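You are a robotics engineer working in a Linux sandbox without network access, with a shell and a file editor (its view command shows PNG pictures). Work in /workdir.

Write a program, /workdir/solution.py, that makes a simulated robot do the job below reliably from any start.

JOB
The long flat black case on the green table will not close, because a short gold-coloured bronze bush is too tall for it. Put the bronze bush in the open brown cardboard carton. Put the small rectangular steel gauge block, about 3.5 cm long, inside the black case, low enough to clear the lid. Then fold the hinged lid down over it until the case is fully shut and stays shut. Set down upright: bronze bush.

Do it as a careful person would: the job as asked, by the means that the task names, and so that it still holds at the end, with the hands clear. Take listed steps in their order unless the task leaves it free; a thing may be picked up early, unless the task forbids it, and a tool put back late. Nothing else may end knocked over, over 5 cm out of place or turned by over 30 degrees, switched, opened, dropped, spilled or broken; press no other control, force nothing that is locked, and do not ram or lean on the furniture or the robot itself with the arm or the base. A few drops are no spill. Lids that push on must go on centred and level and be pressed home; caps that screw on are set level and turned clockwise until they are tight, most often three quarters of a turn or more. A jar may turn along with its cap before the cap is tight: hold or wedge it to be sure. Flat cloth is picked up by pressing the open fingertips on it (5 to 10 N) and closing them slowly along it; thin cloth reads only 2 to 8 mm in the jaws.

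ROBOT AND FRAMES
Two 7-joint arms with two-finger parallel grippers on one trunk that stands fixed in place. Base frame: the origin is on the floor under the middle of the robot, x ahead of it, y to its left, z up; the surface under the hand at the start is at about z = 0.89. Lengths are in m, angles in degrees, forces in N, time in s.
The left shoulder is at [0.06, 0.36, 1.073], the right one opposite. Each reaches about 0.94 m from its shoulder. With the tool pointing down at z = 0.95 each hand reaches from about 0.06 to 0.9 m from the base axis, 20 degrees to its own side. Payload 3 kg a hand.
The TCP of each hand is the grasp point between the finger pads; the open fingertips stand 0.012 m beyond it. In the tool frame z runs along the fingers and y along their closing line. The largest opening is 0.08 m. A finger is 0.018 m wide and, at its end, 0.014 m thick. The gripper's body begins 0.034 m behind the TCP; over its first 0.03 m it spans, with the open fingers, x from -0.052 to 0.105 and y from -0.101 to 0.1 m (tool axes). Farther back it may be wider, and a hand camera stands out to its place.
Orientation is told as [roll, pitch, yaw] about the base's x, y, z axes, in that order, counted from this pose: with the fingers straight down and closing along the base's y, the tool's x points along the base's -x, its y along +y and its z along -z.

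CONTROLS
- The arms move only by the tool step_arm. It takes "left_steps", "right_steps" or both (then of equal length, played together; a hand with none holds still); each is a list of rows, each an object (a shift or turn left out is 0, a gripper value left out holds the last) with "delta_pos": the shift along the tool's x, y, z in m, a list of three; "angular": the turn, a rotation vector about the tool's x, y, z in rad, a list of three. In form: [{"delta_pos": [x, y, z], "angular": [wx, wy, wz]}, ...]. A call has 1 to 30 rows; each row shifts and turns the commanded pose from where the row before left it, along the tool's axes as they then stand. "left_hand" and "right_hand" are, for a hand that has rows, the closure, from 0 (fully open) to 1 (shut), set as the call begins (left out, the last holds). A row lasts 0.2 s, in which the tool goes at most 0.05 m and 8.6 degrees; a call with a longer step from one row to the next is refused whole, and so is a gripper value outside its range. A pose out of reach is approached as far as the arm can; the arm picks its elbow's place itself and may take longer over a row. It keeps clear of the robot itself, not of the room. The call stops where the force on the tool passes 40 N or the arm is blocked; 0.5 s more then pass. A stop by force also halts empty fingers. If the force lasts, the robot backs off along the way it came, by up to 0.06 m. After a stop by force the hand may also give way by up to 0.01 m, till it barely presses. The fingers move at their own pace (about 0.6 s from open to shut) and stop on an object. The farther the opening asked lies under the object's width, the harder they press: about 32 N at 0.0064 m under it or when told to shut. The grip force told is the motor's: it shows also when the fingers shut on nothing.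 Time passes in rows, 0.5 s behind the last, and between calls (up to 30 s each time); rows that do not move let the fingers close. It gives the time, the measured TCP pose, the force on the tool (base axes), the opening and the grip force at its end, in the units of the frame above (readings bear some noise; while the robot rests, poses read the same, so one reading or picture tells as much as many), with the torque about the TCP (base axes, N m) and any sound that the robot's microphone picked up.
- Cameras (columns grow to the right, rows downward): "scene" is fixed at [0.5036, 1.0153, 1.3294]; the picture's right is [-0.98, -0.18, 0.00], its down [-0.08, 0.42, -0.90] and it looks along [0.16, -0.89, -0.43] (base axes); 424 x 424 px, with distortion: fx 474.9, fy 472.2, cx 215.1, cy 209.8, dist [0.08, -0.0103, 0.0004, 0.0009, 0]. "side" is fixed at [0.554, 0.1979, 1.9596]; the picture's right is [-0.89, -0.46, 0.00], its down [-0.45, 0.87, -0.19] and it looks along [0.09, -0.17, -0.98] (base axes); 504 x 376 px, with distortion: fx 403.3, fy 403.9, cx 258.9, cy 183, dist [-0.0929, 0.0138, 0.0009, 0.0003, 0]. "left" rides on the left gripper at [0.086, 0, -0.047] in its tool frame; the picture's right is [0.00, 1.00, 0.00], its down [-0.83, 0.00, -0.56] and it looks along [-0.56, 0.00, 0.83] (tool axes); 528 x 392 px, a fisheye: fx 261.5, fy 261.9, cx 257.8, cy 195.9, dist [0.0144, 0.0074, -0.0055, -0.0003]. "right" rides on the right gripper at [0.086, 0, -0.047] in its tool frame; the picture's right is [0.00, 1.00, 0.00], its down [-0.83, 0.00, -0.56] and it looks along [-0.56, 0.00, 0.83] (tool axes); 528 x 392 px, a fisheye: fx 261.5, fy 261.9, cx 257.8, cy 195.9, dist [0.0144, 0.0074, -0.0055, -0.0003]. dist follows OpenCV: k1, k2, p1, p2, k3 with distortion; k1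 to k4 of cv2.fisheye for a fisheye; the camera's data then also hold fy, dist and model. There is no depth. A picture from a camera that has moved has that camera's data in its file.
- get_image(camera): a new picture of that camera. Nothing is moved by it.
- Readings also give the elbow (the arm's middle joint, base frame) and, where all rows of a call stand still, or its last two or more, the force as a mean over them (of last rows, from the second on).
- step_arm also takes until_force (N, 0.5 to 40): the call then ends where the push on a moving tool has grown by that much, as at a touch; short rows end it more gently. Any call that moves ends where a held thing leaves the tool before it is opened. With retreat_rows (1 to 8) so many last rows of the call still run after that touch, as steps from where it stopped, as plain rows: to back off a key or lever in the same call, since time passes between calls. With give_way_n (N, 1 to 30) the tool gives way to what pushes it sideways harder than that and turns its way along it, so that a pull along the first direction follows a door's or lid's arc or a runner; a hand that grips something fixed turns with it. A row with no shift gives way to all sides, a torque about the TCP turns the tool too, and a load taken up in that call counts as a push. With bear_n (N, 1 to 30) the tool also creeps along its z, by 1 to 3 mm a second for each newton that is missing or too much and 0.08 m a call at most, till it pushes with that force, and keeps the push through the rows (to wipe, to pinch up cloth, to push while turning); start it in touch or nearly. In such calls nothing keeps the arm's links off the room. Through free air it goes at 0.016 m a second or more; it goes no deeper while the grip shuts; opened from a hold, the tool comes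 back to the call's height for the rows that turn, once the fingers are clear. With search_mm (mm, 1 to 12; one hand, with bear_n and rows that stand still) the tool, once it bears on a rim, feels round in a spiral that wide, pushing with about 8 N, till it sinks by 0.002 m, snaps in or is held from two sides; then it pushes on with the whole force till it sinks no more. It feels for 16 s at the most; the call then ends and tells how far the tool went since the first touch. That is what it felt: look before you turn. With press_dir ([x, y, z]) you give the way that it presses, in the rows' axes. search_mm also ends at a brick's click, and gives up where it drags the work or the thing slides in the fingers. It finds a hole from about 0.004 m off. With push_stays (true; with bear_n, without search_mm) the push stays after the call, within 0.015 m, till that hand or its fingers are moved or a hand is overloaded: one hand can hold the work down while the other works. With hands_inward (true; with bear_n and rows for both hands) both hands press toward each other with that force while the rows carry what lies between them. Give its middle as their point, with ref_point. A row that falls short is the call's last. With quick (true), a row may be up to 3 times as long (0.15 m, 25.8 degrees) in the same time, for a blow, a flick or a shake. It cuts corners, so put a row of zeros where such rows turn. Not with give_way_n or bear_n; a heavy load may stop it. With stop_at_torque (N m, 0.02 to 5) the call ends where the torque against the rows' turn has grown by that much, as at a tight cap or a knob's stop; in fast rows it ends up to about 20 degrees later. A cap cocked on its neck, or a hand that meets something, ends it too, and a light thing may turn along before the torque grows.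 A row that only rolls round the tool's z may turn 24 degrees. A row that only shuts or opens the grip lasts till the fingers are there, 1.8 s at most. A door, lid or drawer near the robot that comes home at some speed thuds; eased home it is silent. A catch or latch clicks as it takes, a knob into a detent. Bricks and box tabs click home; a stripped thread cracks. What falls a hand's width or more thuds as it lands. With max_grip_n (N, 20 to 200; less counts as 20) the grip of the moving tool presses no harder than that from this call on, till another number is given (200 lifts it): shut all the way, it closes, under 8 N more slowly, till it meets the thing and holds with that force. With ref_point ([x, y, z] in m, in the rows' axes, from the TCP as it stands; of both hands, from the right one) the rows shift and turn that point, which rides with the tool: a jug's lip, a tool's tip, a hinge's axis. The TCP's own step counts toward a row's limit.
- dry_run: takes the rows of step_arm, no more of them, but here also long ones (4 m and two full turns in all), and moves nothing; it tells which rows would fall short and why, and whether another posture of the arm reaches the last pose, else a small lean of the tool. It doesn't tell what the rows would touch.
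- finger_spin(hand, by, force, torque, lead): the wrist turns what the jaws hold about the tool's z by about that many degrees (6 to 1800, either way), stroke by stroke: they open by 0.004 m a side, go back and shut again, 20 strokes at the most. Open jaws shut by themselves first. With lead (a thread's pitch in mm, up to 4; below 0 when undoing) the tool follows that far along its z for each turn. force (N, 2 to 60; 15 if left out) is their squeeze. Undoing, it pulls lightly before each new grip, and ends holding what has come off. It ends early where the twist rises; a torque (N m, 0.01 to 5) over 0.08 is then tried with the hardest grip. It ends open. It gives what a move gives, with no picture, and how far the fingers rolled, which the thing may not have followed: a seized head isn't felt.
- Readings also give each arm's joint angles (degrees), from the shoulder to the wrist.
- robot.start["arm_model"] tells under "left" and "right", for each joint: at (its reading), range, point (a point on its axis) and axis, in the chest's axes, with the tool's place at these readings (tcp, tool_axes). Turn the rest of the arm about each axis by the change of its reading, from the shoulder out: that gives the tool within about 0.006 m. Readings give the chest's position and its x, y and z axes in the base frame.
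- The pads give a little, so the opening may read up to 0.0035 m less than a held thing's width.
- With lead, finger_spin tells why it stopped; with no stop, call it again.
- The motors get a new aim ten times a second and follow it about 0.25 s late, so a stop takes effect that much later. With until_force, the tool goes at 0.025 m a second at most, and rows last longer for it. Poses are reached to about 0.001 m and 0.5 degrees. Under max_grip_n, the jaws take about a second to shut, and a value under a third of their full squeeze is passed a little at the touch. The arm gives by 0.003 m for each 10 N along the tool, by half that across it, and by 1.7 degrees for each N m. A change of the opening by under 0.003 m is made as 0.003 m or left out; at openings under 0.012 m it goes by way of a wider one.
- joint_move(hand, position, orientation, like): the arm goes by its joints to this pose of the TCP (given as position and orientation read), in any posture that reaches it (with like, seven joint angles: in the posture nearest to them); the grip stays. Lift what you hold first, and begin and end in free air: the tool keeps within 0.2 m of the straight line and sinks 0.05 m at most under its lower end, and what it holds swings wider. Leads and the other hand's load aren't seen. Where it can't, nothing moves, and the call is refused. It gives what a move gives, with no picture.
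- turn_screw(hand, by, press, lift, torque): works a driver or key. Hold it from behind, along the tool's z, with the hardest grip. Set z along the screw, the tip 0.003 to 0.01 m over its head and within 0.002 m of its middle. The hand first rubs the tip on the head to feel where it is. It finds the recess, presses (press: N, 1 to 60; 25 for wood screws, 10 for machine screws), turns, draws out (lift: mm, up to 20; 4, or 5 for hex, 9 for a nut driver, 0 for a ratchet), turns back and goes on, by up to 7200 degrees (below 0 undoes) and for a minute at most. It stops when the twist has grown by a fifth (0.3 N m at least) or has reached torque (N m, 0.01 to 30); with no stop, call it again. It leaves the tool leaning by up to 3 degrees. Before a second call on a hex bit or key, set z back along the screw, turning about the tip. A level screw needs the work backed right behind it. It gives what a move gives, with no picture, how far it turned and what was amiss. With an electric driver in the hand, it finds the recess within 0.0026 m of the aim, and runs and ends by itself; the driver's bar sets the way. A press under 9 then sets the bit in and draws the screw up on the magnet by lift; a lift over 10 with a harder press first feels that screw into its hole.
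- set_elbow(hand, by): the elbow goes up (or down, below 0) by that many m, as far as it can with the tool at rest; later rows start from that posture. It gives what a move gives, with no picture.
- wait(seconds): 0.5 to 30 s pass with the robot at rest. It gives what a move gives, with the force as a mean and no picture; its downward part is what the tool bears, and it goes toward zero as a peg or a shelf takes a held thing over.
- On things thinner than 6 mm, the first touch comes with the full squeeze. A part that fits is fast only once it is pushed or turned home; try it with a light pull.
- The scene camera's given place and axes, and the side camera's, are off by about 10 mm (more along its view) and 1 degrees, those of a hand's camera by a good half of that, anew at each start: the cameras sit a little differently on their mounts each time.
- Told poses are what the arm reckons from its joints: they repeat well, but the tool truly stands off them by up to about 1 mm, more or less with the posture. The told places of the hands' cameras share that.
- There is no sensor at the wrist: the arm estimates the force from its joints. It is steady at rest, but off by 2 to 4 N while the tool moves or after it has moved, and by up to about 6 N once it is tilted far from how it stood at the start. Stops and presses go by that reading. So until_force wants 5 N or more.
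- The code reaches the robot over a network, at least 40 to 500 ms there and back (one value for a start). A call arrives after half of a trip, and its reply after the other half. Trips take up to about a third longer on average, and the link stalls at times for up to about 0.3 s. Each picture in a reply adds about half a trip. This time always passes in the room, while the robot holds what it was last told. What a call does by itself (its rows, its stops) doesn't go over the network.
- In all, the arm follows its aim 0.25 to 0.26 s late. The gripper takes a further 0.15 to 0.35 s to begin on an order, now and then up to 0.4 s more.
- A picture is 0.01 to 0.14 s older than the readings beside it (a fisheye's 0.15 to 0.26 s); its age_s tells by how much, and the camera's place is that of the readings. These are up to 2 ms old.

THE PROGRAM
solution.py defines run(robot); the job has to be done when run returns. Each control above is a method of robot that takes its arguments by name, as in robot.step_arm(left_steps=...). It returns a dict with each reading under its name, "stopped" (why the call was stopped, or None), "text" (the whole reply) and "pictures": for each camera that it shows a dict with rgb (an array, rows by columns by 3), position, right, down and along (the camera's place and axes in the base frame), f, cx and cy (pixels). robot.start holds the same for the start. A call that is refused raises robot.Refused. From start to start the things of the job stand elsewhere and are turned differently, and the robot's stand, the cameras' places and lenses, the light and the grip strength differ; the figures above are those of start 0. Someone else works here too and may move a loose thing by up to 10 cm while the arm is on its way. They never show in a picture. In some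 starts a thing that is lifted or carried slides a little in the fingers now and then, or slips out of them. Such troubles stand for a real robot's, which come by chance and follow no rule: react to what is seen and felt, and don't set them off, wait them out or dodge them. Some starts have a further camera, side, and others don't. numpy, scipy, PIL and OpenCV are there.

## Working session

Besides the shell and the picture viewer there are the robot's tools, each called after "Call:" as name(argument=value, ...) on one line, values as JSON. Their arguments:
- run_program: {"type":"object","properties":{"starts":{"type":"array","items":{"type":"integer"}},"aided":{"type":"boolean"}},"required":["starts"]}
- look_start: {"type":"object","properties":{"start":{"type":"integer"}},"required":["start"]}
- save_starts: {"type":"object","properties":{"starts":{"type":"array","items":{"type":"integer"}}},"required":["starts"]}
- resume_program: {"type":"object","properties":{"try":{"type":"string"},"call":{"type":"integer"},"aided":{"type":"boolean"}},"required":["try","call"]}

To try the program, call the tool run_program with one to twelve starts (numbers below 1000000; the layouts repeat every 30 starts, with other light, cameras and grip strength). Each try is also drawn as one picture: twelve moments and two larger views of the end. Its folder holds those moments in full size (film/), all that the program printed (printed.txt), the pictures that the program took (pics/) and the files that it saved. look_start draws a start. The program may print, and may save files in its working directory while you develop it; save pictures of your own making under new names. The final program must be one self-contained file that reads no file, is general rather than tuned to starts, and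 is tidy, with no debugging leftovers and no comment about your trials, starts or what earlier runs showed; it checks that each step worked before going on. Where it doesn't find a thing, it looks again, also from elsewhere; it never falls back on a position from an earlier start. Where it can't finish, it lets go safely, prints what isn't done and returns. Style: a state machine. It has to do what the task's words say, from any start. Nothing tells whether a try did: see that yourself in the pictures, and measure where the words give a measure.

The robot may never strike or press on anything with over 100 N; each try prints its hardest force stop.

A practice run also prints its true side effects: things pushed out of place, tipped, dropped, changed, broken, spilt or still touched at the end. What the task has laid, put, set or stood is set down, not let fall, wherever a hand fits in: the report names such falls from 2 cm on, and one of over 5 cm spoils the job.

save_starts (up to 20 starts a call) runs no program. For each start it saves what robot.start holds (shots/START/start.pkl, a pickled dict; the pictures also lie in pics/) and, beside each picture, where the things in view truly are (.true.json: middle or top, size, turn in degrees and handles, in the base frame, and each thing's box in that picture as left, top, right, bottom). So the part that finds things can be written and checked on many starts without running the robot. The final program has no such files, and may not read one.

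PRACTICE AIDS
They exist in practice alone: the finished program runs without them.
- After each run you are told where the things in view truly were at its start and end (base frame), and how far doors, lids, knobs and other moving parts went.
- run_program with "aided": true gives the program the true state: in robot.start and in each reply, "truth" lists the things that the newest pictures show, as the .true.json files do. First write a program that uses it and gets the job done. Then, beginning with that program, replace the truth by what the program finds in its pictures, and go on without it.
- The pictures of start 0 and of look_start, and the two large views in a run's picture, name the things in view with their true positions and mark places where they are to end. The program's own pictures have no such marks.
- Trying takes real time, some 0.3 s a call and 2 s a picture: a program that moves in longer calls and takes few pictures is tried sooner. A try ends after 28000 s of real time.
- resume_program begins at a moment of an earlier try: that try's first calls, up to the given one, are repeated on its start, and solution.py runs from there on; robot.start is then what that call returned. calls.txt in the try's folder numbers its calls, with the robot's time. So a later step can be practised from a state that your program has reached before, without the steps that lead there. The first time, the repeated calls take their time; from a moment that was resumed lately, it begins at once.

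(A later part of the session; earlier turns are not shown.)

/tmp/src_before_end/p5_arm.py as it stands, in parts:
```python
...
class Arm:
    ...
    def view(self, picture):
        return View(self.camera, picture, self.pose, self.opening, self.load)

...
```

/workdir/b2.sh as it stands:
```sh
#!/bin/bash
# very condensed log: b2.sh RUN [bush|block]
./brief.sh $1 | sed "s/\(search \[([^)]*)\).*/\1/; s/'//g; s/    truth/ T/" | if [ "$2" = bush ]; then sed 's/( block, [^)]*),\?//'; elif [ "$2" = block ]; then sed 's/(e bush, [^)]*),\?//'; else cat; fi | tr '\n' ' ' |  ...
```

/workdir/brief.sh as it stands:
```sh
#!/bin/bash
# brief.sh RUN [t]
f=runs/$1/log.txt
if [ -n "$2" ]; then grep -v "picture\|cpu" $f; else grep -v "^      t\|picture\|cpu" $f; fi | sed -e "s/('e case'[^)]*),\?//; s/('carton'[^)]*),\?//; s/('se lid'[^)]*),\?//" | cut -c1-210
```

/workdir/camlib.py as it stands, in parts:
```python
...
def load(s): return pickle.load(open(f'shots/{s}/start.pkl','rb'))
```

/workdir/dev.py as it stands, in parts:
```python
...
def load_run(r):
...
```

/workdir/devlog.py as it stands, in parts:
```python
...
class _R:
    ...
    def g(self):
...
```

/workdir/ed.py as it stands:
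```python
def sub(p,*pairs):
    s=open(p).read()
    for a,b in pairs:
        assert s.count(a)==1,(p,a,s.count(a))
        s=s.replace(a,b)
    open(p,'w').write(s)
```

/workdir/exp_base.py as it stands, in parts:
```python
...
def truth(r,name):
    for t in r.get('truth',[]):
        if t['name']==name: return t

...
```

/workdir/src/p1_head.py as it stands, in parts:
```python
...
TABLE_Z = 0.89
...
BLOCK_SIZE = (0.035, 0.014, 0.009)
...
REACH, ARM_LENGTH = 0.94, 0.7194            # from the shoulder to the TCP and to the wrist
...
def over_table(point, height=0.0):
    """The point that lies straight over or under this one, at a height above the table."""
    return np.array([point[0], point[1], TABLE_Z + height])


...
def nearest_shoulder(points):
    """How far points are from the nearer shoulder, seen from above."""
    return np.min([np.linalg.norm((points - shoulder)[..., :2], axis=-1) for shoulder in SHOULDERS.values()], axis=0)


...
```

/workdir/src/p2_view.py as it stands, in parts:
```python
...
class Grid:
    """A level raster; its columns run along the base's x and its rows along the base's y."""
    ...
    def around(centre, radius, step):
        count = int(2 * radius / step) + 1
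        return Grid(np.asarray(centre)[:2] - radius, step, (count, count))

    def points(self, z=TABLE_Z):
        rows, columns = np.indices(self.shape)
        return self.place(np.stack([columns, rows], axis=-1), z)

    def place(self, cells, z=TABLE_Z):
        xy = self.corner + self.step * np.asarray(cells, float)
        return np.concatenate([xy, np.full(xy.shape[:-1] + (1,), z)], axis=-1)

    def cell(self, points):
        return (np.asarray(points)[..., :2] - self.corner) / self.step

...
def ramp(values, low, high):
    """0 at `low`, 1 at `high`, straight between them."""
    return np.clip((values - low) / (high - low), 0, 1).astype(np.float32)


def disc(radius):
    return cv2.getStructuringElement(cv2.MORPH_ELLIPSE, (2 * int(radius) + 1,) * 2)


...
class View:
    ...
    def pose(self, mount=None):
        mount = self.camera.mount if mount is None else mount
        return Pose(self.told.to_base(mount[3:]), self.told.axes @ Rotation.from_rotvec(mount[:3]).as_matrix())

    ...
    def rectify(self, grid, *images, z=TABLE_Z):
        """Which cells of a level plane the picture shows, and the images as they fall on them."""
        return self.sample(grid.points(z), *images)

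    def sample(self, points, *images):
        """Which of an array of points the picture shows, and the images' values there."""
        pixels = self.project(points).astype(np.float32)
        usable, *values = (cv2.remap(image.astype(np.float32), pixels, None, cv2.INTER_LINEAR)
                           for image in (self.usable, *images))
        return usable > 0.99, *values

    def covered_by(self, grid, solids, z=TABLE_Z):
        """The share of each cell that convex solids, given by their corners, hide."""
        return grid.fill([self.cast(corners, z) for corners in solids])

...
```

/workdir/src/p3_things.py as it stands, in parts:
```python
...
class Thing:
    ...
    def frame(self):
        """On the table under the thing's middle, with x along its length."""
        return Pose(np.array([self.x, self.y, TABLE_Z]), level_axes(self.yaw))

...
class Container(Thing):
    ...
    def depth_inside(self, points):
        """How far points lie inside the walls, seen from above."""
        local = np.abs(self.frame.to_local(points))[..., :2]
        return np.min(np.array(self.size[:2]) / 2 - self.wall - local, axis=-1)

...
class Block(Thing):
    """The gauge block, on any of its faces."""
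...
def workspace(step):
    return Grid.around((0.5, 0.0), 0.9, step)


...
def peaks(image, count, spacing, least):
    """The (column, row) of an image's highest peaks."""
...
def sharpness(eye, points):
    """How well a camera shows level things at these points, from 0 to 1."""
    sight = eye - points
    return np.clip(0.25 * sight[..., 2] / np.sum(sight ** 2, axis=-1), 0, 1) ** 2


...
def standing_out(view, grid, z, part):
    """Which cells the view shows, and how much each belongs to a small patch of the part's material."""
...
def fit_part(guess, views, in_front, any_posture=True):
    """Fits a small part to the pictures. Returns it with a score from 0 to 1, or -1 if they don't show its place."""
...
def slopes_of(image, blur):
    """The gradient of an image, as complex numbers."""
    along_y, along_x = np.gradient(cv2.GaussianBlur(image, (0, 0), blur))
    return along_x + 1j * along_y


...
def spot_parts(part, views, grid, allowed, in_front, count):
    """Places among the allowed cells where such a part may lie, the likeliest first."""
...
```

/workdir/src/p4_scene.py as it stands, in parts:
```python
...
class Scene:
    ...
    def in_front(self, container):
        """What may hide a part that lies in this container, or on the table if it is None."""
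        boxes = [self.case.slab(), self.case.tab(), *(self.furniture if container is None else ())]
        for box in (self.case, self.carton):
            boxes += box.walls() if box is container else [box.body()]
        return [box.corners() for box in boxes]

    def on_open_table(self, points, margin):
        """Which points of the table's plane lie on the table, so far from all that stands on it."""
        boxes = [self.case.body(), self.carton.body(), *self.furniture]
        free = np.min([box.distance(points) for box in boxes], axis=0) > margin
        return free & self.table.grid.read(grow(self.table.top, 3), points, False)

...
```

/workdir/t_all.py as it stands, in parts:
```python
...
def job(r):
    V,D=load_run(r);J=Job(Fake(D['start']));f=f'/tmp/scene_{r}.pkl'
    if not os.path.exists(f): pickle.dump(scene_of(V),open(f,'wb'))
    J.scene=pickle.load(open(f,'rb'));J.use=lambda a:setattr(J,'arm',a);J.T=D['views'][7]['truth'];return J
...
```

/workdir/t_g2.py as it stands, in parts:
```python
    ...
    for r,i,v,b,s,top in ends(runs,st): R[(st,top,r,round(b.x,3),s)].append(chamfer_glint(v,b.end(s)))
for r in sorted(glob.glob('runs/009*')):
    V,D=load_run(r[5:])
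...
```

```bash
cd /workdir && ./b2.sh 024_start108 block | head -12; echo; ./b2.sh 024_start48 block | cut -c1-230 | head -48
```

```text
SURVEY [(Block[0.9001, 0.027, 132.5, 0.89, 0.014], 0.86)  T [ ( block, [0.899, 0.025, 0.897], -140.0, 0), ] SEARCH [(Bush[0.6609, -0.0668, 40.0, 0.894, 1.0, 0.0], 0.88) 
INSPECT [(Bush[0.6601, -0.0648, 8.75, 0.894, 1.0, 0.0], 0.93) T [ ( block, [0.899, 0.025, 0.897], -140.0, 0), ] PLAN 
GRASP grip left [ 0.6601 -0.0648 0.9138] closing -20 lean 14->14 open 0.047 skew 0 cost 0.22 direct True confirm Bush[0.6601, -0.0648, 85.3875, 0.894, 1.0, 1.0] 0.94 CARRY SET_DOWN 
INSPECT [(Bush[0.6696, 0.1754, 5.0, 0.893, 1.0, 0.0], 0.9) T [ ( block, [0.899, 0.025, 0.897], -140.0, 0), ] SEARCH [(Block[0.9001, 0.027, 132.5, 0.89, 0.014], 0.86) 
INSPECT [(Block[0.8995, 0.026, 130.0, 0.89, 0.014], 0.89) T [ ( block, [0.899, 0.025, 0.897], -140.0, 0), ] PLAN !! (no hand can take the gauge block) RECOVER 
SURVEY [(Block[0.8997, 0.027, 132.5, 0.89, 0.014], 0.83)  T [ ( block, [0.899, 0.025, 0.897], -140.0, 0), ] SEARCH [(Block[0.8997, 0.027, 132.5, 0.89, 0.014], 0.83) 
INSPECT [(Block[0.8995, 0.026, 130.0, 0.89, 0.014], 0.89) T [ ( block, [0.899, 0.025, 0.897], -140.0, 0), ] PLAN !! (no hand can take the gauge block) RECOVER 
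SURVEY [(Block[0.9016, 0.0255, 132.5, 0.89, 0.014], 0.85)  T [ ( block, [0.899, 0.025, 0.897], -140.0, 0), ] SEARCH [(Block[0.9016, 0.0255, 132.5, 0.89, 0.014], 0.85) 
INSPECT [(Block[0.8997, 0.0254, 130.0, 0.89, 0.014], 0.9) T [ ( block, [0.899, 0.025, 0.897], -140.0, 0), ] PLAN !! (no hand can take the gauge block) RECOVER 
SURVEY [(Block[0.9009, 0.0263, 132.5, 0.89, 0.014], 0.85)  T [ ( block, [0.899, 0.025, 0.897], -140.0, 0), ] SEARCH [(Block[0.9009, 0.0263, 132.5, 0.89, 0.014], 0.85) 
INSPECT [(Block[0.8996, 0.0251, 130.0, 0.89, 0.014], 0.87) T [ ( block, [0.899, 0.025, 0.897], -140.0, 0), ] PLAN !! (no hand can take the gauge block) RECOVER 


SURVEY [(Block[0.8979, 0.027, 132.5, 0.89, 0.014], 0.79)  T [ ( block, [0.899, 0.025, 0.897], -140.0, 0), ] SEARCH [(Bush[0.6606, -0.0663, 20.0, 0.894, 1.0, 0.0], 0.9) 
INSPECT [(Bush[0.6603, -0.0651, 18.75, 0.894, 1.0, 0.0], 0.93) T [ ( block, [0.899, 0.025, 0.897], -140.0, 0), ] PLAN 
GRASP grip left [ 0.6602 -0.0651 0.9138] closing -20 lean 14->14 open 0.047 skew 0 cost 0.22 direct True confirm Bush[0.6606, -0.0655, 78.5282, 0.894, 1.0, 1.0] 0.94 CARRY SET_DOWN 
INSPECT [(Bush[0.6704, 0.1737, 1.25, 0.893, 1.0, 0.0], 0.91) T [ ( block, [0.899, 0.025, 0.897], -140.0, 0), ] SEARCH [(Block[0.8979, 0.027, 132.5, 0.89, 0.014], 0.79) 
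INSPECT [(Block[0.9004, 0.0256, 128.75, 0.89, 0.014], 0.82) T [ ( block, [0.899, 0.025, 0.897], -140.0, 0), ] PLAN TURN_CARTON 
SURVEY [(Block[0.8986, 0.0259, 132.5, 0.89, 0.014], 0.81)  T [ ( block, [0.899, 0.025, 0.897], -140.0, 0), ] SEARCH [(Block[0.8986, 0.0259, 132.5, 0.89, 0.014], 0.81) 
INSPECT [(Block[0.9, 0.0253, 128.75, 0.89, 0.014], 0.79) T [ ( block, [0.899, 0.025, 0.897], -140.0, 0), ] PLAN 
GRASP grip left [0.895 0.0315 0.907 ] closing -101 lean -40->-40 open 0.062 skew 40 cost 3.77 direct True confirm Block[0.9004, 0.0253, 128.75, 0.89, 0.014] 0.81 CARRY !! (the part has slipped out of the fingers) RECOVER 
INSPECT [(Block[0.8086, -0.0534, 151.25, 0.89, 0.035], 0.3) T [ ( block, [0.819, -0.057, 0.897], 154.0, 0), ] 
INSPECT [(Block[0.8215, -0.057, 63.75, 0.89, 0.014], 0.34) T [ ( block, [0.819, -0.057, 0.897], 154.0, 0), ] 
INSPECT T [ ( block, [0.819, -0.057, 0.897], 154.0, 0), ] 
SURVEY [(Block[0.812, -0.4616, 8.75, 0.89, 0.014], 0.4)  T [ ( block, [0.819, -0.057, 0.897], 154.0, 0), ] SEARCH [(Block[0.812, -0.4616, 8.75, 0.89, 0.014], 0.4) 
INSPECT [(Block[0.6312, -0.373, -7.5, 0.89, 0.014], 0.33) T [ ( block, [0.819, -0.057, 0.897], 154.0, 0), ] 
INSPECT [(Block[0.6089, -0.1982, 45.0, 0.89, 0.009], 0.45) T [ ( block, [0.819, -0.057, 0.897], 154.0, 0), ] 
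INSPECT [(Block[0.8026, -0.4785, 13.75, 0.89, 0.014], 0.24) T [ ( block, [0.819, -0.057, 0.897], 154.0, 0), ] 
INSPECT [(Block[0.8036, -0.0034, 31.25, 0.89, 0.035], 0.43) T [ ( block, [0.819, -0.057, 0.897], 154.0, 0), ] 
INSPECT [(Block[0.823, -0.0603, 72.5, 0.89, 0.009], 0.47) T [ ( block, [0.819, -0.057, 0.897], 154.0, 0), ] 
INSPECT [(Block[0.7956, -0.0496, 65.0, 0.89, 0.035], 0.44) T [ ( block, [0.819, -0.057, 0.897], 154.0, 0), ] 
INSPECT [(Block[0.5726, -0.0108, 90.0, 0.89, 0.035], 0.29) T [ ( block, [0.819, -0.057, 0.897], 154.0, 0), ] 
INSPECT [(Block[0.8065, -0.0597, 142.5, 0.89, 0.009], 0.43) T [ ( block, [0.819, -0.057, 0.897], 154.0, 0), ] 
INSPECT [(Block[0.8078, -0.0659, 0.0, 0.89, 0.014], 0.3) T [ ( block, [0.819, -0.057, 0.897], 154.0, 0), ] 
INSPECT [(Block[0.647, -0.5789, 0.0, 0.89, 0.014], 0.32) T [ ( block, [0.819, -0.057, 0.897], 154.0, 0), ] 
INSPECT [(Block[0.82, -0.583, 175.0, 0.89, 0.009], 0.33) T [ ( block, [0.819, -0.057, 0.897], 154.0, 0), ] 
INSPECT [(Block[0.7909, -0.5779, 1.25, 0.89, 0.014], 0.38) T [ ( block, [0.819, -0.057, 0.897], 154.0, 0), ] 
INSPECT [(Block[0.8783, -0.346, 87.5, 0.89, 0.035], 0.24) T [ ( block, [0.819, -0.057, 0.897], 154.0, 0), ] 
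INSPECT [(Block[0.8067, -0.066, -2.5, 0.89, 0.009], 0.32) T [ ( block, [0.819, -0.057, 0.897], 154.0, 0), ] 
INSPECT T [ ( block, [0.819, -0.057, 0.897], 154.0, 0), ] 
SURVEY [(Block[0.962, -0.345, 136.25, 0.89, 0.035], 0.5)  T [ ( block, [0.819, -0.057, 0.897], 154.0, 0), ] SEARCH [(Block[0.962, -0.345, 136.25, 0.89, 0.035], 0.5) 
INSPECT [(Block[0.8019, -0.5731, 0.0, 0.89, 0.014], 0.35) T [ ( block, [0.819, -0.057, 0.897], 154.0, 0), ] 
INSPECT [(Block[0.4685, -0.1605, 90.0, 0.89, 0.035], 0.25) T [ ( block, [0.819, -0.057, 0.897], 154.0, 0), ] 
INSPECT [(Block[0.7922, -0.1618, 191.25, 0.89, 0.035], 0.33) T [ ( block, [0.819, -0.057, 0.897], 154.0, 0), ] 
INSPECT [(Block[0.8661, 0.321, 175.0, 0.89, 0.014], 0.17) T [ ( block, [0.819, -0.057, 0.897], 154.0, 0), ] 
INSPECT [(Block[0.5396, -0.0021, 21.25, 0.89, 0.035], 0.3) T [ ( block, [0.819, -0.057, 0.897], 154.0, 0), ] 
INSPECT [(Block[0.8213, -0.0885, 50.0, 0.89, 0.035], 0.56) T [ ( block, [0.819, -0.057, 0.897], 154.0, 0), ] 
INSPECT [(Block[0.5147, -0.1909, 165.0, 0.89, 0.014], 0.35) T [ ( block, [0.819, -0.057, 0.897], 154.0, 0), ] 
INSPECT [(Block[0.5496, -0.5869, 192.5, 0.89, 0.009], 0.3) T [ ( block, [0.819, -0.057, 0.897], 154.0, 0), ] 
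INSPECT T [ ( block, [0.819, -0.057, 0.897], 154.0, 0), ] 
SURVEY [(Block[0.6189, -0.2066, 156.25, 0.89, 0.009], 0.3)  T [ ( block, [0.819, -0.057, 0.897], 154.0, 0), ] SEARCH [(Block[0.6189, -0.2066, 156.25, 0.89, 0.009], 0.3) 
INSPECT [(Block[0.6666, 0.304, 95.0, 0.89, 0.035], 0.3) T [ ( block, [0.819, -0.057, 0.897], 154.0, 0), ] 
INSPECT [(Block[0.5886, -0.1559, 120.0, 0.89, 0.035], 0.36) T [ ( block, [0.819, -0.057, 0.897], 154.0, 0), ] 
INSPECT [(Block[0.7399, -0.1207, 108.75, 0.894, 0.014], 0.54) T [ ( block, [0.819, -0.057, 0.897], 154.0, 0), ] 
INSPECT [] T [ ( block, [0.819, -0.057, 0.897], 154.0, 0), ] 
INSPECT [(Block[0.8208, -0.072, 63.75, 0.89, 0.035], 0.73) T [ ( block, [0.819, -0.057, 0.897], 154.0, 0), ] 
INSPECT [(Block[0.815, -0.0605, 47.5, 0.89, 0.035], 0.36) T [ ( block, [0.819, -0.057, 0.897], 154.0, 0), ] 
INSPECT [(Block[0.8186, -0.0533, 51.25, 0.89, 0.009], 0.68) T [ ( block, [0.819, -0.057, 0.897], 154.0, 0), ] 
INSPECT [(Block[0.7637, -0.0962, 52.5, 0.894, 0.035], 0.76) T [ ( block, [0.819, -0.057, 0.897], 154.0, 0), ] 
INSPECT [(Block[0.5306, -0.192, 180.0, 0.89, 0.009], 0.52) T [ ( block, [0.819, -0.057, 0.897], 154.0, 0), ] PLAN 
```

View /workdir/runs/024_start48/film.png

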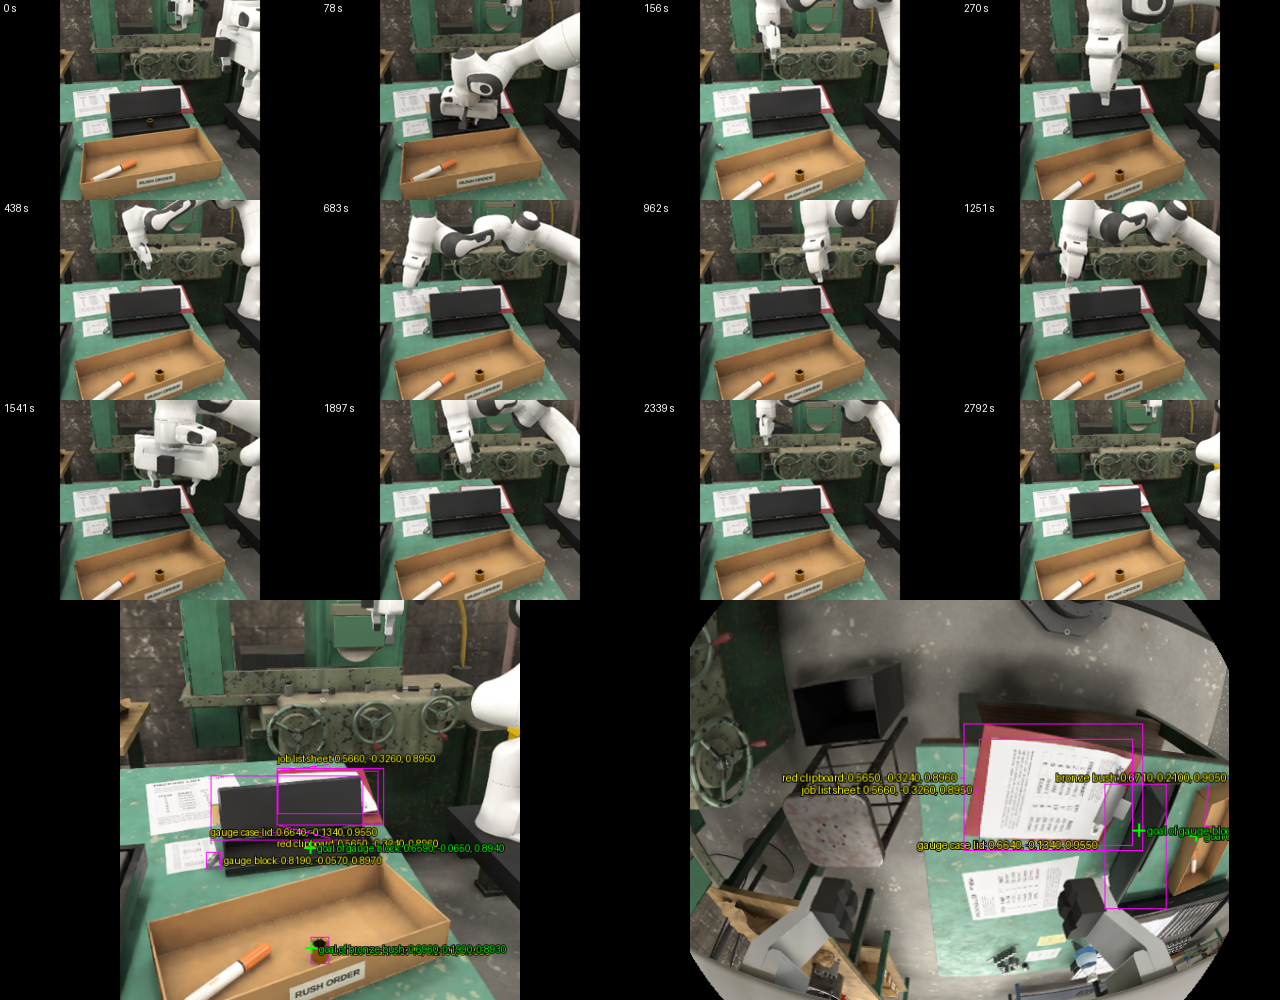

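```bash
cd /workdir && cat > t_48.py <<'E'
from t_all import *
r='024_start48';V,D=load_run(r);p=np.array([.819,-.057,0.904]);b=Block(.819,-.057,64);g=Grid.around(p,0.045,0.0005)
I=[i for i,d in enumerate(D['views']) if d['state']=='inspect' and np.linalg.norm(np.array(d['pic']['position'])-p)<0.26 and 'gauge block' in d['truth'] and d['truth']['gauge block']['centre'][1]<-0.05]
I=[i for i in I if V[i].rectify(Grid.around(p,0.02,0.005),z=0.904)[0].all()][:10];print(I)
rows=[[],[]]
for i in I:
    v=V[i];rows[0].append(np.dstack(v.rectify(g,*[v.lens['rgb'][...,c] for c in (2,1,0)],z=0.904)[1:]).astype(np.uint8));rows[1].append(np.dstack([(standing_out(v,g,0.904,b)[1]*255).astype(np.uint8)]*3))
cv2.imwrite('/tmp/a.png',np.vstack([np.hstack(r) for r in rows]))
E
python3 t_48.py
```

```text
[26, 27, 29, 43, 46, 47, 52, 53, 54, 55]
```

View /tmp/a.png

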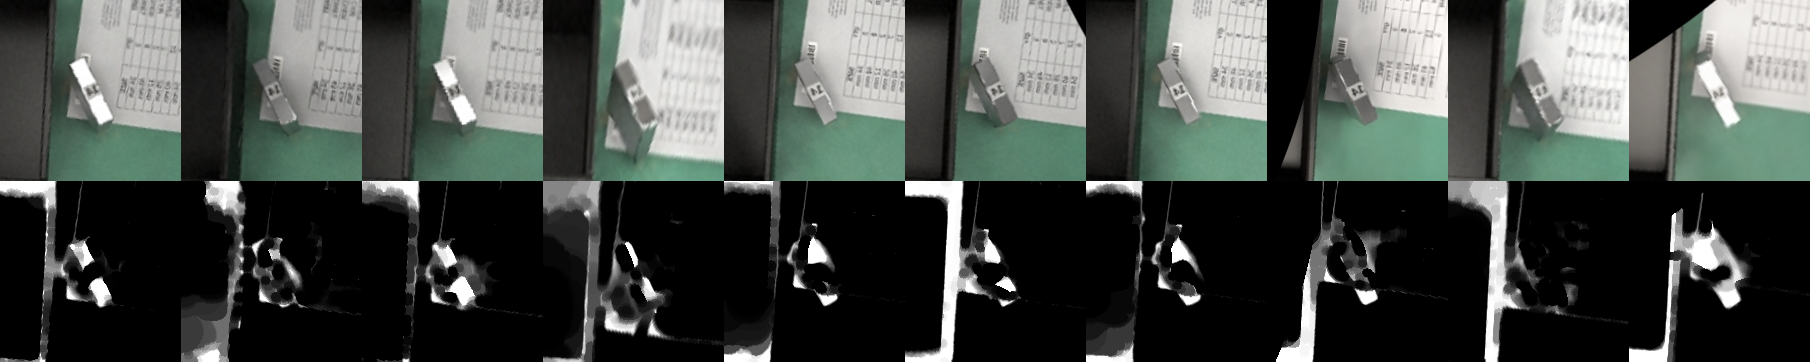

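```bash
cd /workdir && cat > mk_set.py <<'E'
# collects close-look view groups for the block with truth
from t_all import *
import re
def work(r):
    V,D=load_run(r);out=[];st=None;pics=[];groups=[]
    for l in open(f'runs/{r}/log.txt'):
        m=re.match(r'([A-Z_]+) step (\d)',l)
        if m: st,step,pics=m[1],int(m[2]),[]
        if l.startswith('    picture'): pics.append(int(l.split()[1]))
        if l.startswith('    search') and st=='INSPECT' and len(pics)>1 and step==1: groups.append(pics[:])
    if not groups or 'gauge block' not in D['views'][groups[0][0]]['truth']: return []
    S=job(r).scene
    for pics in groups:
        W=[V[i] for i in pics];t=W[-1].truth['gauge block']
        # the lead: nearest point to the lines of sight in the tool's x-z plane
        best=None
        G=Grid.around(W[0].pose().p,0.25,0.005).points(TABLE_Z+0.012).reshape(-1,3);c=0
        for w in W:
            loc=(G-w.told.p)@w.d['axes'];sl=np.degrees(np.arctan2(-loc[:,0],loc[:,2]));d=np.linalg.norm(loc,axis=1)
            c=c+np.abs(loc[:,1])+np.min([np.abs(d-k) for k in(0.17,0.2,0.24)],axis=0)+d*np.radians(np.min([np.abs(sl-k) for k in(5,13,22,35)],axis=0))
        lead=over_table(G[np.argmin(c)])
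        lid=W[-1].truth.get('gauge case lid',{});
        out.append(dict(r=r,pics=pics,lead=lead,truth=t,fit=float(c.min())))
    return out
if __name__=='__main__':
    R=[r.split('/')[1] for r in sorted(glob.glob('runs/0*/data.pkl')) if r>='runs/010']
    O=sum(mp.Pool().map(work,R,1),[]);pickle.dump(O,open('/tmp/set.pkl','wb'))
    d=np.array([np.linalg.norm(np.array(o['truth'].get('now',o['truth']['centre']))[:2]-o['lead'][:2]) for o in O])
    print(len(O),(d<0.05).sum(),np.percentile([o['fit'] for o in O],[50,90,99]));print(Counter(o['r'] for o in O).most_common(8));print(O[0])
E
time python3 mk_set.py
```

```text
389 128 [0.00672842 0.00992808 0.01676893]
[('024_start48', 128), ('023_start102', 74), ('023_start93', 45), ('024_start102', 27), ('024_start108', 12), ('018_start72', 9), ('011_start41', 5), ('011_start54', 5)]
{'r': '011_start41', 'pics': [23, 24], 'lead': array([ 0.63027615, -0.49197309,  0.89      ]), 'truth': {'name': 'gauge block', 'centre': [0.632, -0.492, 0.897], 'size': [0.009, 0.035, 0.014], 'yaw': -151.0, 'tilt': 0, 'foot_top_z': [0.89, 0.904]}, 'fit': 0.0033891130738323053}
real	0m29.322s
user	0m52.164s
sys	0m4.107s
```

```bash
cd /workdir && cat > t_edge.py <<'E'
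from t_all import *
P=dict(step=0.00075,blur=0.0006,wide=0.0015,eps=0.02,close=0,ext=0.5,grey=1,gw=0.5,cap=1.0,mn=0.5,inner=0.0)
for a in sys.argv[1:]:
    if '=' in a: k,v=a.split('=');P[k]=float(v)
def field(view,grid,z):
    seen,grey,*images=view.rectify(grid,view.grey(),view.light,view.greenness*P['gw'],z=z)
    if P['close']: images[0]=cv2.morphologyEx(images[0],cv2.MORPH_CLOSE,disc(P['close']/grid.step))
    slopes=[slopes_of(im,P['blur']/grid.step)*(0.001/grid.step) for im in images]
    energy=cv2.GaussianBlur(sum(np.abs(s)**2 for s in slopes),(0,0),P['wide']/grid.step)
    E=sum(s**2 for s in slopes)/(energy+P['eps']**2)
    return seen,E/np.maximum(1,np.abs(E)/P['cap']),grey
def outline_fits(sample,views,grid,allowed,in_front,count=2):
    z=sample.floor+sample.height;tot=np.zeros(grid.shape+(3,),np.float32);wt=np.full(grid.shape,0.05,np.float32)
    pts=grid.points(z)
    for v in views:
        seen,E,grey=field(v,grid,z);w=(seen*(1-v.covered_by(grid,in_front,z))*sharpness(v.pose().p,pts)).astype(np.float32)
        tot+=w[...,None]*np.dstack([E.real,E.imag,grey]);wt+=w
    F=tot/wt[...,None];n=grid.shape[0];c=((n-1)/2,)*2
    L,Wd=[s/grid.step for s in sample.footprint];best=np.full(grid.shape,-1,np.float32);by=np.zeros(grid.shape)
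    sh=lambda im,dx,dy:cv2.warpAffine(im,np.float32([[1,0,-dx],[0,1,-dy]]),(n,n))
    odd=lambda x:2*int(x/2)+1
    for yaw in range(0,180,5):
        M=cv2.getRotationMatrix2D(c,yaw,1);a=np.radians(2*yaw)
        R=cv2.warpAffine(F[...,0]*np.float32(np.cos(a))+F[...,1]*np.float32(np.sin(a)),M,(n,n));G=cv2.warpAffine(F[...,2],M,(n,n))
        half=cv2.blur(-R,(odd(L/2),1));short=cv2.blur(R,(1,odd(Wd-2)));ext=cv2.blur(-R,(odd(0.007/grid.step),1))
        sides=[sh(half,sx*L/4,sy*Wd/2) for sx in(-1,1) for sy in(-1,1)]+[sh(short,sx*L/2,0) for sx in(-1,1)]
        e=np.max([sh(ext,sx*(L/2+0.006/grid.step),Wd/2)+sh(ext,sx*(L/2+0.006/grid.step),-Wd/2) for sx in(-1,1)],0)/2
        s=(1-P['mn'])*np.mean(sides,0)+P['mn']*np.min(sides,0)-P['ext']*np.maximum(e,0)
        s=s*ramp(cv2.blur(G,(odd(L),odd(Wd))),0.2,0.7)**P['grey']
        s=cv2.warpAffine(s,M,(n,n),flags=cv2.INTER_LINEAR|cv2.WARP_INVERSE_MAP)
        by[s>best]=yaw;best=np.maximum(best,s)
    return [(replace(sample,x=grid.place(cell)[0],y=grid.place(cell)[1],yaw=by[cell[1],cell[0]]),float(best[cell[1],cell[0]])) for cell in peaks(best*allowed,count,int(0.015/grid.step),0.05)]
def search(S,views,lead,radius=0.075):
    grid=Grid.around(lead,radius,P['step']);pts=grid.points();fits=[]
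    near=np.linalg.norm(pts-lead,axis=-1)<radius-0.025
    for c in (S.case,S.carton,None):
        allowed=near&(c.depth_inside(pts)>0.002 if c else S.on_open_table(pts,0.002))
        if allowed.any():
            for h in BLOCK_SIZE: fits+=outline_fits(Block(0,0,0,c.floor if c else TABLE_Z,h),views,grid,allowed,S.in_front(c))
    return sorted(fits,key=lambda f:-f[1])
def work(O):
    r=O[0]['r'];V,D=load_run(r);S=job(r).scene;out=[]
    for o in O:
        t=o['truth'];tp=np.array(t.get('now',t['centre']));fits=search(S,[V[i] for i in o['pics']],o['lead'])
        d=lambda q:np.hypot(q.x-tp[0],q.y-tp[1])
        there=np.linalg.norm(tp[:2]-o['lead'][:2])<0.045
        tr=next(((s,q) for q,s in fits if d(q)<0.018),(0,None));fa=next(((s,q) for q,s in fits if d(q)>=0.018),(0,None))
        q=tr[1];h=t['foot_top_z'][1]-t['foot_top_z'][0]
        out.append(dict(r=r,pic=o['pics'][0],there=there,true=tr[0],err=q and d(q),herr=q and q.height-h,q=q,false=fa[0],fq=fa[1]))
    return out
if __name__=='__main__':
    O=pickle.load(open('/tmp/set.pkl','rb'));G={}
    for o in O: G.setdefault(o['r'],[]).append(o)
    J=[g[i:i+30] for g in G.values() for i in range(0,len(g),30)]
    R=sum(mp.Pool().map(work,J,1),[]);pickle.dump(R,open('/tmp/edge.pkl','wb'))
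    T=sorted([x for x in R if x['there']],key=lambda x:x['true'])
    print('true pct',np.percentile([x['true'] for x in T],[2,5,10,25,50]).round(2),'false pct',np.percentile([x['false'] for x in R],[90,97,99,100]).round(2))
    print(' true',[(round(x['true'],2),x['r'][:3]+x['r'][9:],x['pic']) for x in T[:10]])
    print(' err',[(round(x['err']*1e3,1),round(x['herr']*1e3),round(x['true'],2),x['r'][:3]+x['r'][9:],x['pic']) for x in sorted([x for x in T if x['q']],key=lambda x:-x['err'])[:7]],'herr',sum(abs(x['herr'])>0.003 for x in T if x['q']))
    for on in (0,1): print(' false',[(round(x['false'],2),x['r'][:3]+x['r'][9:],x['pic'],round(x['fq'].x,3),round(x['fq'].y,3)) for x in sorted([x for x in R if x['fq'] and (x['fq'].height>0.02)==on],key=lambda x:-x['false'])[:6]])
E
time python3 t_edge.py 2>&1 | sed 's/np.float64//g'
```

```text
true pct [0.36 0.38 0.59 0.66 0.7 ] false pct [0.23 0.28 0.33 0.36]
 true [(0.27, '02448', 46), (0.3, '02448', 350), (0.35, '02448', 225), (0.36, '02448', 86), (0.36, '02448', 124), (0.37, '02448', 352), (0.38, '02448', 382), (0.39, '02448', 52), (0.46, '023102', 72), (0.47, '02393', 78)]
 err [((2.9), 0, 0.46, '023102', 72), ((2.6), 0, 0.77, '01863', 18), ((2.5), 0, 0.37, '02448', 352), ((2.2), 0, 0.35, '02448', 225), ((2.1), 0, 0.7, '01863', 14), ((2.1), 0, 0.3, '02448', 350), ((1.8), 0, 0.82, '023115', 24)] herr 0
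 false [(0.36, '01141', 36, (0.302), (-0.606)), (0.34, '02448', 417, (0.505), (-0.272)), (0.32, '02448', 161, (0.641), (-0.212)), (0.31, '01141', 33, (0.302), (-0.608)), (0.28, '02448', 82, (0.641), (-0.215)), (0.27, '02448', 263, (0.676), (-0.033))]
 false [(0.36, '024102', 52, (0.844), (-0.007)), (0.34, '02042', 80, (0.649), (0.022)), (0.33, '02448', 302, (0.492), (-0.329)), (0.33, '023102', 26, (0.835), (-0.015)), (0.3, '023102', 70, (0.52), (-0.153)), (0.28, '023102', 38, (0.787), (-0.431))]
real	1m33.949s
user	3m0.942s
sys	0m3.840s
```

```bash
cd /workdir && for a in "wide=0.0025" "wide=0.001" "eps=0.01" "eps=0.04" "mn=0" "blur=0.0003" ; do echo "== $a"; timeout 150 python3 t_edge.py $a 2>&1 | sed 's/np.float64//g' | head -2 | cut -c1-200; done
```

```text
== wide=0.0025
true pct [0.34 0.37 0.61 0.69 0.74] false pct [0.23 0.27 0.31 0.36]
 true [(0.25, '02448', 46), (0.28, '02448', 350), (0.33, '02448', 86), (0.34, '02448', 225), (0.35, '02448', 352), (0.36, '02448', 124), (0.37, '02448', 382), (0.38, '02448', 52), (0.46, '023102', 72)
== wide=0.001
true pct [0.36 0.4  0.59 0.64 0.69] false pct [0.24 0.28 0.34 0.38]
 true [(0.29, '02448', 46), (0.31, '02448', 350), (0.36, '02448', 124), (0.36, '02448', 225), (0.38, '02448', 86), (0.39, '02448', 382), (0.39, '02448', 352), (0.4, '02448', 52), (0.46, '023102', 72),
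== eps=0.01
true pct [0.36 0.39 0.57 0.65 0.69] false pct [0.26 0.31 0.35 0.4 ]
 true [(0.28, '02448', 46), (0.3, '02448', 350), (0.36, '02448', 225), (0.36, '02448', 124), (0.37, '02448', 86), (0.38, '02448', 382), (0.39, '02448', 52), (0.4, '02448', 352), (0.47, '023102', 72), 
== eps=0.04
true pct [0.34 0.37 0.6  0.67 0.73] false pct [0.21 0.26 0.3  0.31]
 true [(0.26, '02448', 46), (0.28, '02448', 350), (0.33, '02448', 352), (0.34, '02448', 86), (0.34, '02448', 225), (0.35, '02448', 124), (0.37, '02448', 382), (0.38, '02448', 52), (0.41, '023102', 72)
== mn=0
true pct [0.45 0.53 0.67 0.72 0.77] false pct [0.36 0.42 0.44 0.48]
 true [(0.44, '02448', 124), (0.44, '02448', 46), (0.44, '02448', 86), (0.45, '02448', 52), (0.5, '02448', 350), (0.5, '02448', 382), (0.53, '023102', 72), (0.53, '02448', 352), (0.56, '02448', 225), 
== blur=0.0003
true pct [0.36 0.4  0.57 0.63 0.68] false pct [0.22 0.25 0.29 0.37]
 true [(0.3, '02448', 46), (0.36, '02448', 52), (0.36, '02448', 350), (0.36, '02448', 124), (0.37, '02448', 86), (0.38, '02448', 352), (0.39, '02448', 225), (0.41, '02448', 382), (0.45, '023102', 72),
```

```bash
cd /workdir && cat > t_edge2.py <<'E'
from t_edge import *
rows=[[],[],[]]
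for r,I,b in (('024_start48',(46,47),Block(.819,-.057,64)),('024_start48',(350,351),Block(.819,-.057,64)),('024_start48',(52,53),Block(.819,-.057,64)),('023_start102',(72,73),Block(0.858,-0.061,157,TABLE_Z,0.009))):
    V,D=load_run(r);g=Grid.around(b.frame.p,0.03,0.00075);z=b.floor+b.height
    for i in I:
        v=V[i];seen,E,grey=field(v,g,z);op=1-v.covered_by(g,job(r).scene.in_front(None),z)
        rows[0].append(np.dstack(v.rectify(g,*[v.lens['rgb'][...,c] for c in (2,1,0)],z=z)[1:]).astype(np.uint8))
        R=(E*np.exp(-2j*np.radians(b.yaw))).real*op
        rows[1].append(np.uint8(255*np.dstack([np.maximum(R,0),np.maximum(-R,0),np.maximum(-R,0)])));rows[2].append(np.uint8(255*np.dstack([grey]*3)))
cv2.imwrite('/tmp/a.png',cv2.resize(np.vstack([np.hstack(r) for r in rows]),None,fx=2.5,fy=2.5))
E
python3 t_edge2.py
```

```text
(no output)
```

View /tmp/a.png

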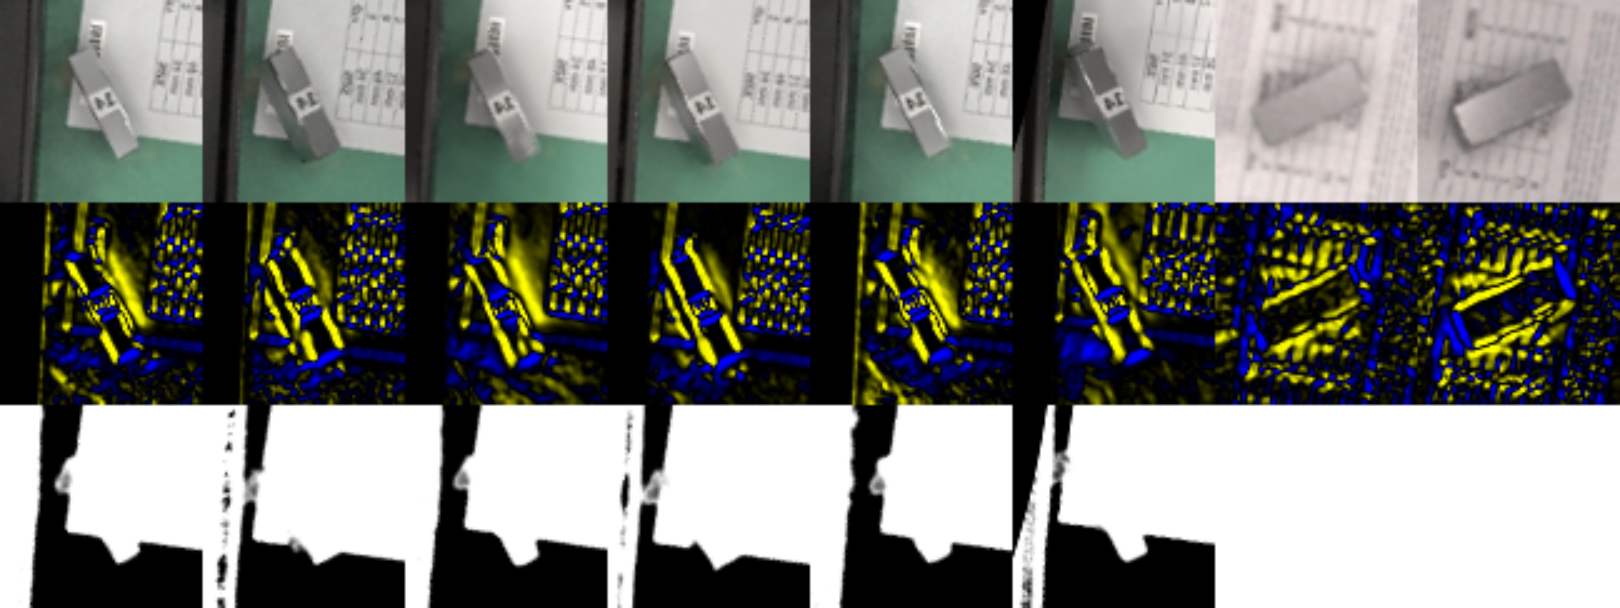

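```bash
cd /workdir && python3 - <<'E'
from ed import sub
sub('t_edge.py',('''    return seen,E/np.maximum(1,np.abs(E)/P['cap']),grey
''','''    grey=grey*(1-P['inner']*ramp(np.sqrt(sum(np.abs(s)**2 for s in slopes)),P['r0'],P['r1']))
    return seen,E/np.maximum(1,np.abs(E)/P['cap']),grey
'''),("inner=0.0)","inner=0.0,r0=0.03,r1=0.08,g0=0.2,g1=0.7)"),
("ramp(cv2.blur(G,(odd(L),odd(Wd))),0.2,0.7)","ramp(cv2.blur(G,(odd(L-0.005/grid.step),odd(Wd-0.005/grid.step))),P['g0'],P['g1'])"))
E
for a in "blur=0.0004 mn=0.25 ext=0.3" "blur=0.0004 mn=0.25 ext=0.3 inner=1 g1=0.6" "blur=0.0004 mn=0.25 ext=0.3 inner=1 r0=0.05 r1=0.1 g1=0.7"  "blur=0.0004 mn=0.25 ext=0.3 close=0.0008"  "blur=0.0004 mn=0.25 ext=0.3 cap=0.7" ; do echo "== $a"; timeout 150 python3 t_edge.py $a 2>&1 | sed 's/np.float64//g' | grep -v err | cut -c1-200; done
```

```text
== blur=0.0004 mn=0.25 ext=0.3
true pct [0.43 0.48 0.66 0.7  0.75] false pct [0.28 0.32 0.34 0.42]
 true [(0.37, '02448', 46), (0.41, '02448', 52), (0.43, '02448', 86), (0.43, '02448', 124), (0.44, '02448', 350), (0.47, '02448', 225), (0.48, '02448', 352), (0.48, '02448', 382), (0.49, '023102', 72)
 false [(0.41, '01141', 36, (0.302), (-0.606)), (0.35, '02448', 417, (0.505), (-0.272)), (0.34, '01141', 33, (0.302), (-0.608)), (0.33, '02448', 227, (0.467), (-0.124)), (0.31, '02448', 136, (0.54), (
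 false [(0.42, '02042', 80, (0.649), (0.022)), (0.35, '02448', 139, (0.515), (-0.192)), (0.34, '02448', 302, (0.492), (-0.329)), (0.33, '023102', 70, (0.52), (-0.153)), (0.33, '02448', 282, (0.814), (
== blur=0.0004 mn=0.25 ext=0.3 inner=1 g1=0.6
true pct [0.34 0.43 0.51 0.69 0.75] false pct [0.27 0.3  0.32 0.42]
 true [(0.15, '01837', 24), (0.3, '01885', 17), (0.3, '01861', 14), (0.37, '02448', 46), (0.4, '02448', 52), (0.42, '02448', 350), (0.43, '02448', 86), (0.43, '02448', 124), (0.45, '02448', 225), (0.4
 false [(0.33, '02448', 227, (0.467), (-0.124)), (0.31, '02448', 136, (0.54), (-0.172)), (0.31, '02448', 134, (0.681), (-0.034)), (0.31, '02448', 298, (0.535), (-0.172)), (0.3, '02448', 263, (0.677), 
 false [(0.42, '02042', 80, (0.649), (0.022)), (0.35, '02448', 139, (0.515), (-0.192)), (0.34, '02448', 302, (0.492), (-0.329)), (0.32, '02448', 191, (0.858), (-0.121)), (0.31, '02448', 272, (0.556), 
== blur=0.0004 mn=0.25 ext=0.3 inner=1 r0=0.05 r1=0.1 g1=0.7
true pct [0.37 0.43 0.54 0.68 0.74] false pct [0.27 0.3  0.32 0.42]
 true [(0.23, '01837', 24), (0.36, '01885', 17), (0.36, '02448', 46), (0.37, '02448', 52), (0.4, '02448', 350), (0.42, '02448', 86), (0.43, '02448', 124), (0.44, '02448', 225), (0.45, '01861', 14), (0
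 false [(0.33, '02448', 227, (0.467), (-0.124)), (0.31, '02448', 136, (0.54), (-0.172)), (0.31, '02448', 134, (0.681), (-0.034)), (0.31, '02448', 298, (0.535), (-0.172)), (0.3, '02448', 263, (0.677), 
 false [(0.42, '02042', 80, (0.649), (0.022)), (0.34, '02448', 302, (0.492), (-0.329)), (0.34, '02448', 139, (0.515), (-0.192)), (0.32, '02448', 191, (0.858), (-0.121)), (0.32, '024102', 52, (0.844), 
== blur=0.0004 mn=0.25 ext=0.3 close=0.0008
true pct [0.4  0.45 0.65 0.7  0.75] false pct [0.27 0.31 0.34 0.43]
 true [(0.35, '02448', 46), (0.39, '02448', 350), (0.4, '02448', 52), (0.41, '02448', 225), (0.42, '02448', 124), (0.42, '02448', 86), (0.45, '02448', 352), (0.45, '023102', 72), (0.47, '02448', 382),
 false [(0.41, '01141', 36, (0.302), (-0.606)), (0.33, '01141', 33, (0.302), (-0.608)), (0.32, '02448', 161, (0.642), (-0.213)), (0.32, '02448', 136, (0.54), (-0.172)), (0.31, '02448', 134, (0.681), (
 false [(0.43, '02042', 80, (0.649), (0.022)), (0.36, '024102', 52, (0.844), (-0.007)), (0.35, '02448', 282, (0.814), (-0.478)), (0.34, '02448', 272, (0.507), (-0.202)), (0.33, '023102', 26, (0.838), 
== blur=0.0004 mn=0.25 ext=0.3 cap=0.7
true pct [0.32 0.36 0.47 0.51 0.53] false pct [0.22 0.25 0.27 0.33]
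 true [(0.29, '02448', 46), (0.31, '02448', 52), (0.32, '02448', 124), (0.32, '02448', 86), (0.33, '02448', 350), (0.35, '02448', 225), (0.36, '02448', 382), (0.36, '023102', 72), (0.37, '02448', 352)
 false [(0.31, '01141', 36, (0.302), (-0.606)), (0.27, '02448', 417, (0.505), (-0.272)), (0.27, '01141', 33, (0.302), (-0.608)), (0.27, '02448', 227, (0.467), (-0.124)), (0.26, '02448', 134, (0.681), 
 false [(0.33, '02042', 80, (0.649), (0.022)), (0.27, '02448', 302, (0.492), (-0.329)), (0.26, '01155', 31, (0.692), (-0.131)), (0.25, '02448', 191, (0.857), (-0.121)), (0.25, '01863', 18, (0.64), (-0
```

```bash
cd /workdir && python3 - <<'E'
from ed import sub
sub('t_edge.py',("blur=0.0006,","blur=0.0004,"),("ext=0.5,","ext=0.3,"),("mn=0.5,","mn=0.25,"))
E
cat > t_edge3.py <<'E'
from t_edge import *
import t_plan,dev
dev.against_paper=lambda *a:(0.0,0.0)
def work(r):
    V,D=load_run(r);t=D['views'][7]['truth'].get('gauge block')
    if not t: return None
    S=job(r).scene;W=V[:8];tp=t['centre'];out=[]
    for c in (S.case,S.carton,None):
        grid=Grid.around(c.frame.p,0.21,0.002) if c else workspace(0.003);pts=grid.points()
        allowed=(c.depth_inside(pts)>0.002 if c else S.on_open_table(pts,0.002))&(nearest_shoulder(pts)<REACH+0.02)
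        f=S.in_front(c);smp=Block(0,0,0,c.floor if c else TABLE_Z)
        for g in spot_parts(smp,W,grid,allowed,f,4):
            G=Grid.around(g.frame.p,0.036,P['step']);near=np.linalg.norm(G.points()-g.frame.p,axis=-1)<0.014
            e=max([x for h in BLOCK_SIZE[1:] for x in outline_fits(replace(smp,height=h),W,G,near,f,1)],key=lambda x:x[1],default=(g,0))
            k=fit_part(g,W,f)
            out.append((np.hypot(g.x-tp[0],g.y-tp[1])<0.015,e[1],k[1],round(g.x,3),round(g.y,3)))
    T=[o for o in out if o[0]];F=[o for o in out if not o[0]]
    return r,max([o[1] for o in T],default=-9),max([o[1] for o in F],default=0),max([o[2] for o in T],default=-9),max([o[2] for o in F],default=0)
if __name__=='__main__':
    R=[r.split('/')[1] for r in sorted(glob.glob('runs/0*/data.pkl')) if r>='runs/009']
    O=[o for o in mp.Pool().map(work,R,1) if o];A=np.array([o[1:] for o in O]);print(len(O))
    for k in (0,2): print('true',np.percentile(A[:,k],[0,5,25,50]).round(2),'false',np.percentile(A[:,k+1],[50,90,100]).round(2),'wrong first',(A[:,k]<A[:,k+1]).sum())
    for o in sorted(O,key=lambda o:o[1]-o[2])[:8]: print(o[0],np.round(o[1:],2))
E
time timeout 575 python3 t_edge3.py
```

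```text
real	9m35.008s
user	0m0.621s
sys	0m0.191s
```

```bash
cd /workdir && pkill -f t_edge3; ls /tmp/scene_* | wc -l; ls runs | wc -l; cat > /tmp/one.py <<'E'
import sys;sys.path.insert(0,'/workdir');sys.argv=sys.argv[:1]
from t_edge3 import *
t=time.time();print(work('023_start93'),time.time()-t)
E
timeout 100 python3 /tmp/one.py; uptime
```

```text
68
84
('023_start93', 0.6418635845184326, 0.12742793560028076, 0.8102517734544159, 0.378268212787662) 3.4682295322418213
 04:18:08 up 11:34,  0 users,  load average: 1.52, 2.97, 2.36
```

```bash
cd /workdir && sed -i 's/^    O=\[o for o in mp.Pool().map(work,R,1) if o\]/    R=[r for r in R if os.path.exists(f"\/tmp\/scene_{r}.pkl")];O=[o for o in map(work,R) if o]/' t_edge3.py && time timeout 500 python3 t_edge3.py
```

```text
59
true [-9.    0.48  0.57  0.65] false [0.22 0.3  0.52] wrong first 1
true [-9.    0.62  0.7   0.77] false [0.52 0.68 0.79] wrong first 4
018_start72 [-9.    0.17 -9.    0.65]
021_start42 [0.58 0.52 0.78 0.78]
020_start42 [0.57 0.5  0.78 0.78]
023_start42 [0.57 0.47 0.79 0.79]
018_start63 [0.46 0.23 0.76 0.51]
018_start76 [0.53 0.29 0.77 0.37]
024_start108 [0.5  0.25 0.82 0.42]
011_start78 [0.48 0.22 0.77 0.52]
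real	3m45.515s
user	5m30.969s
sys	0m4.160s
```

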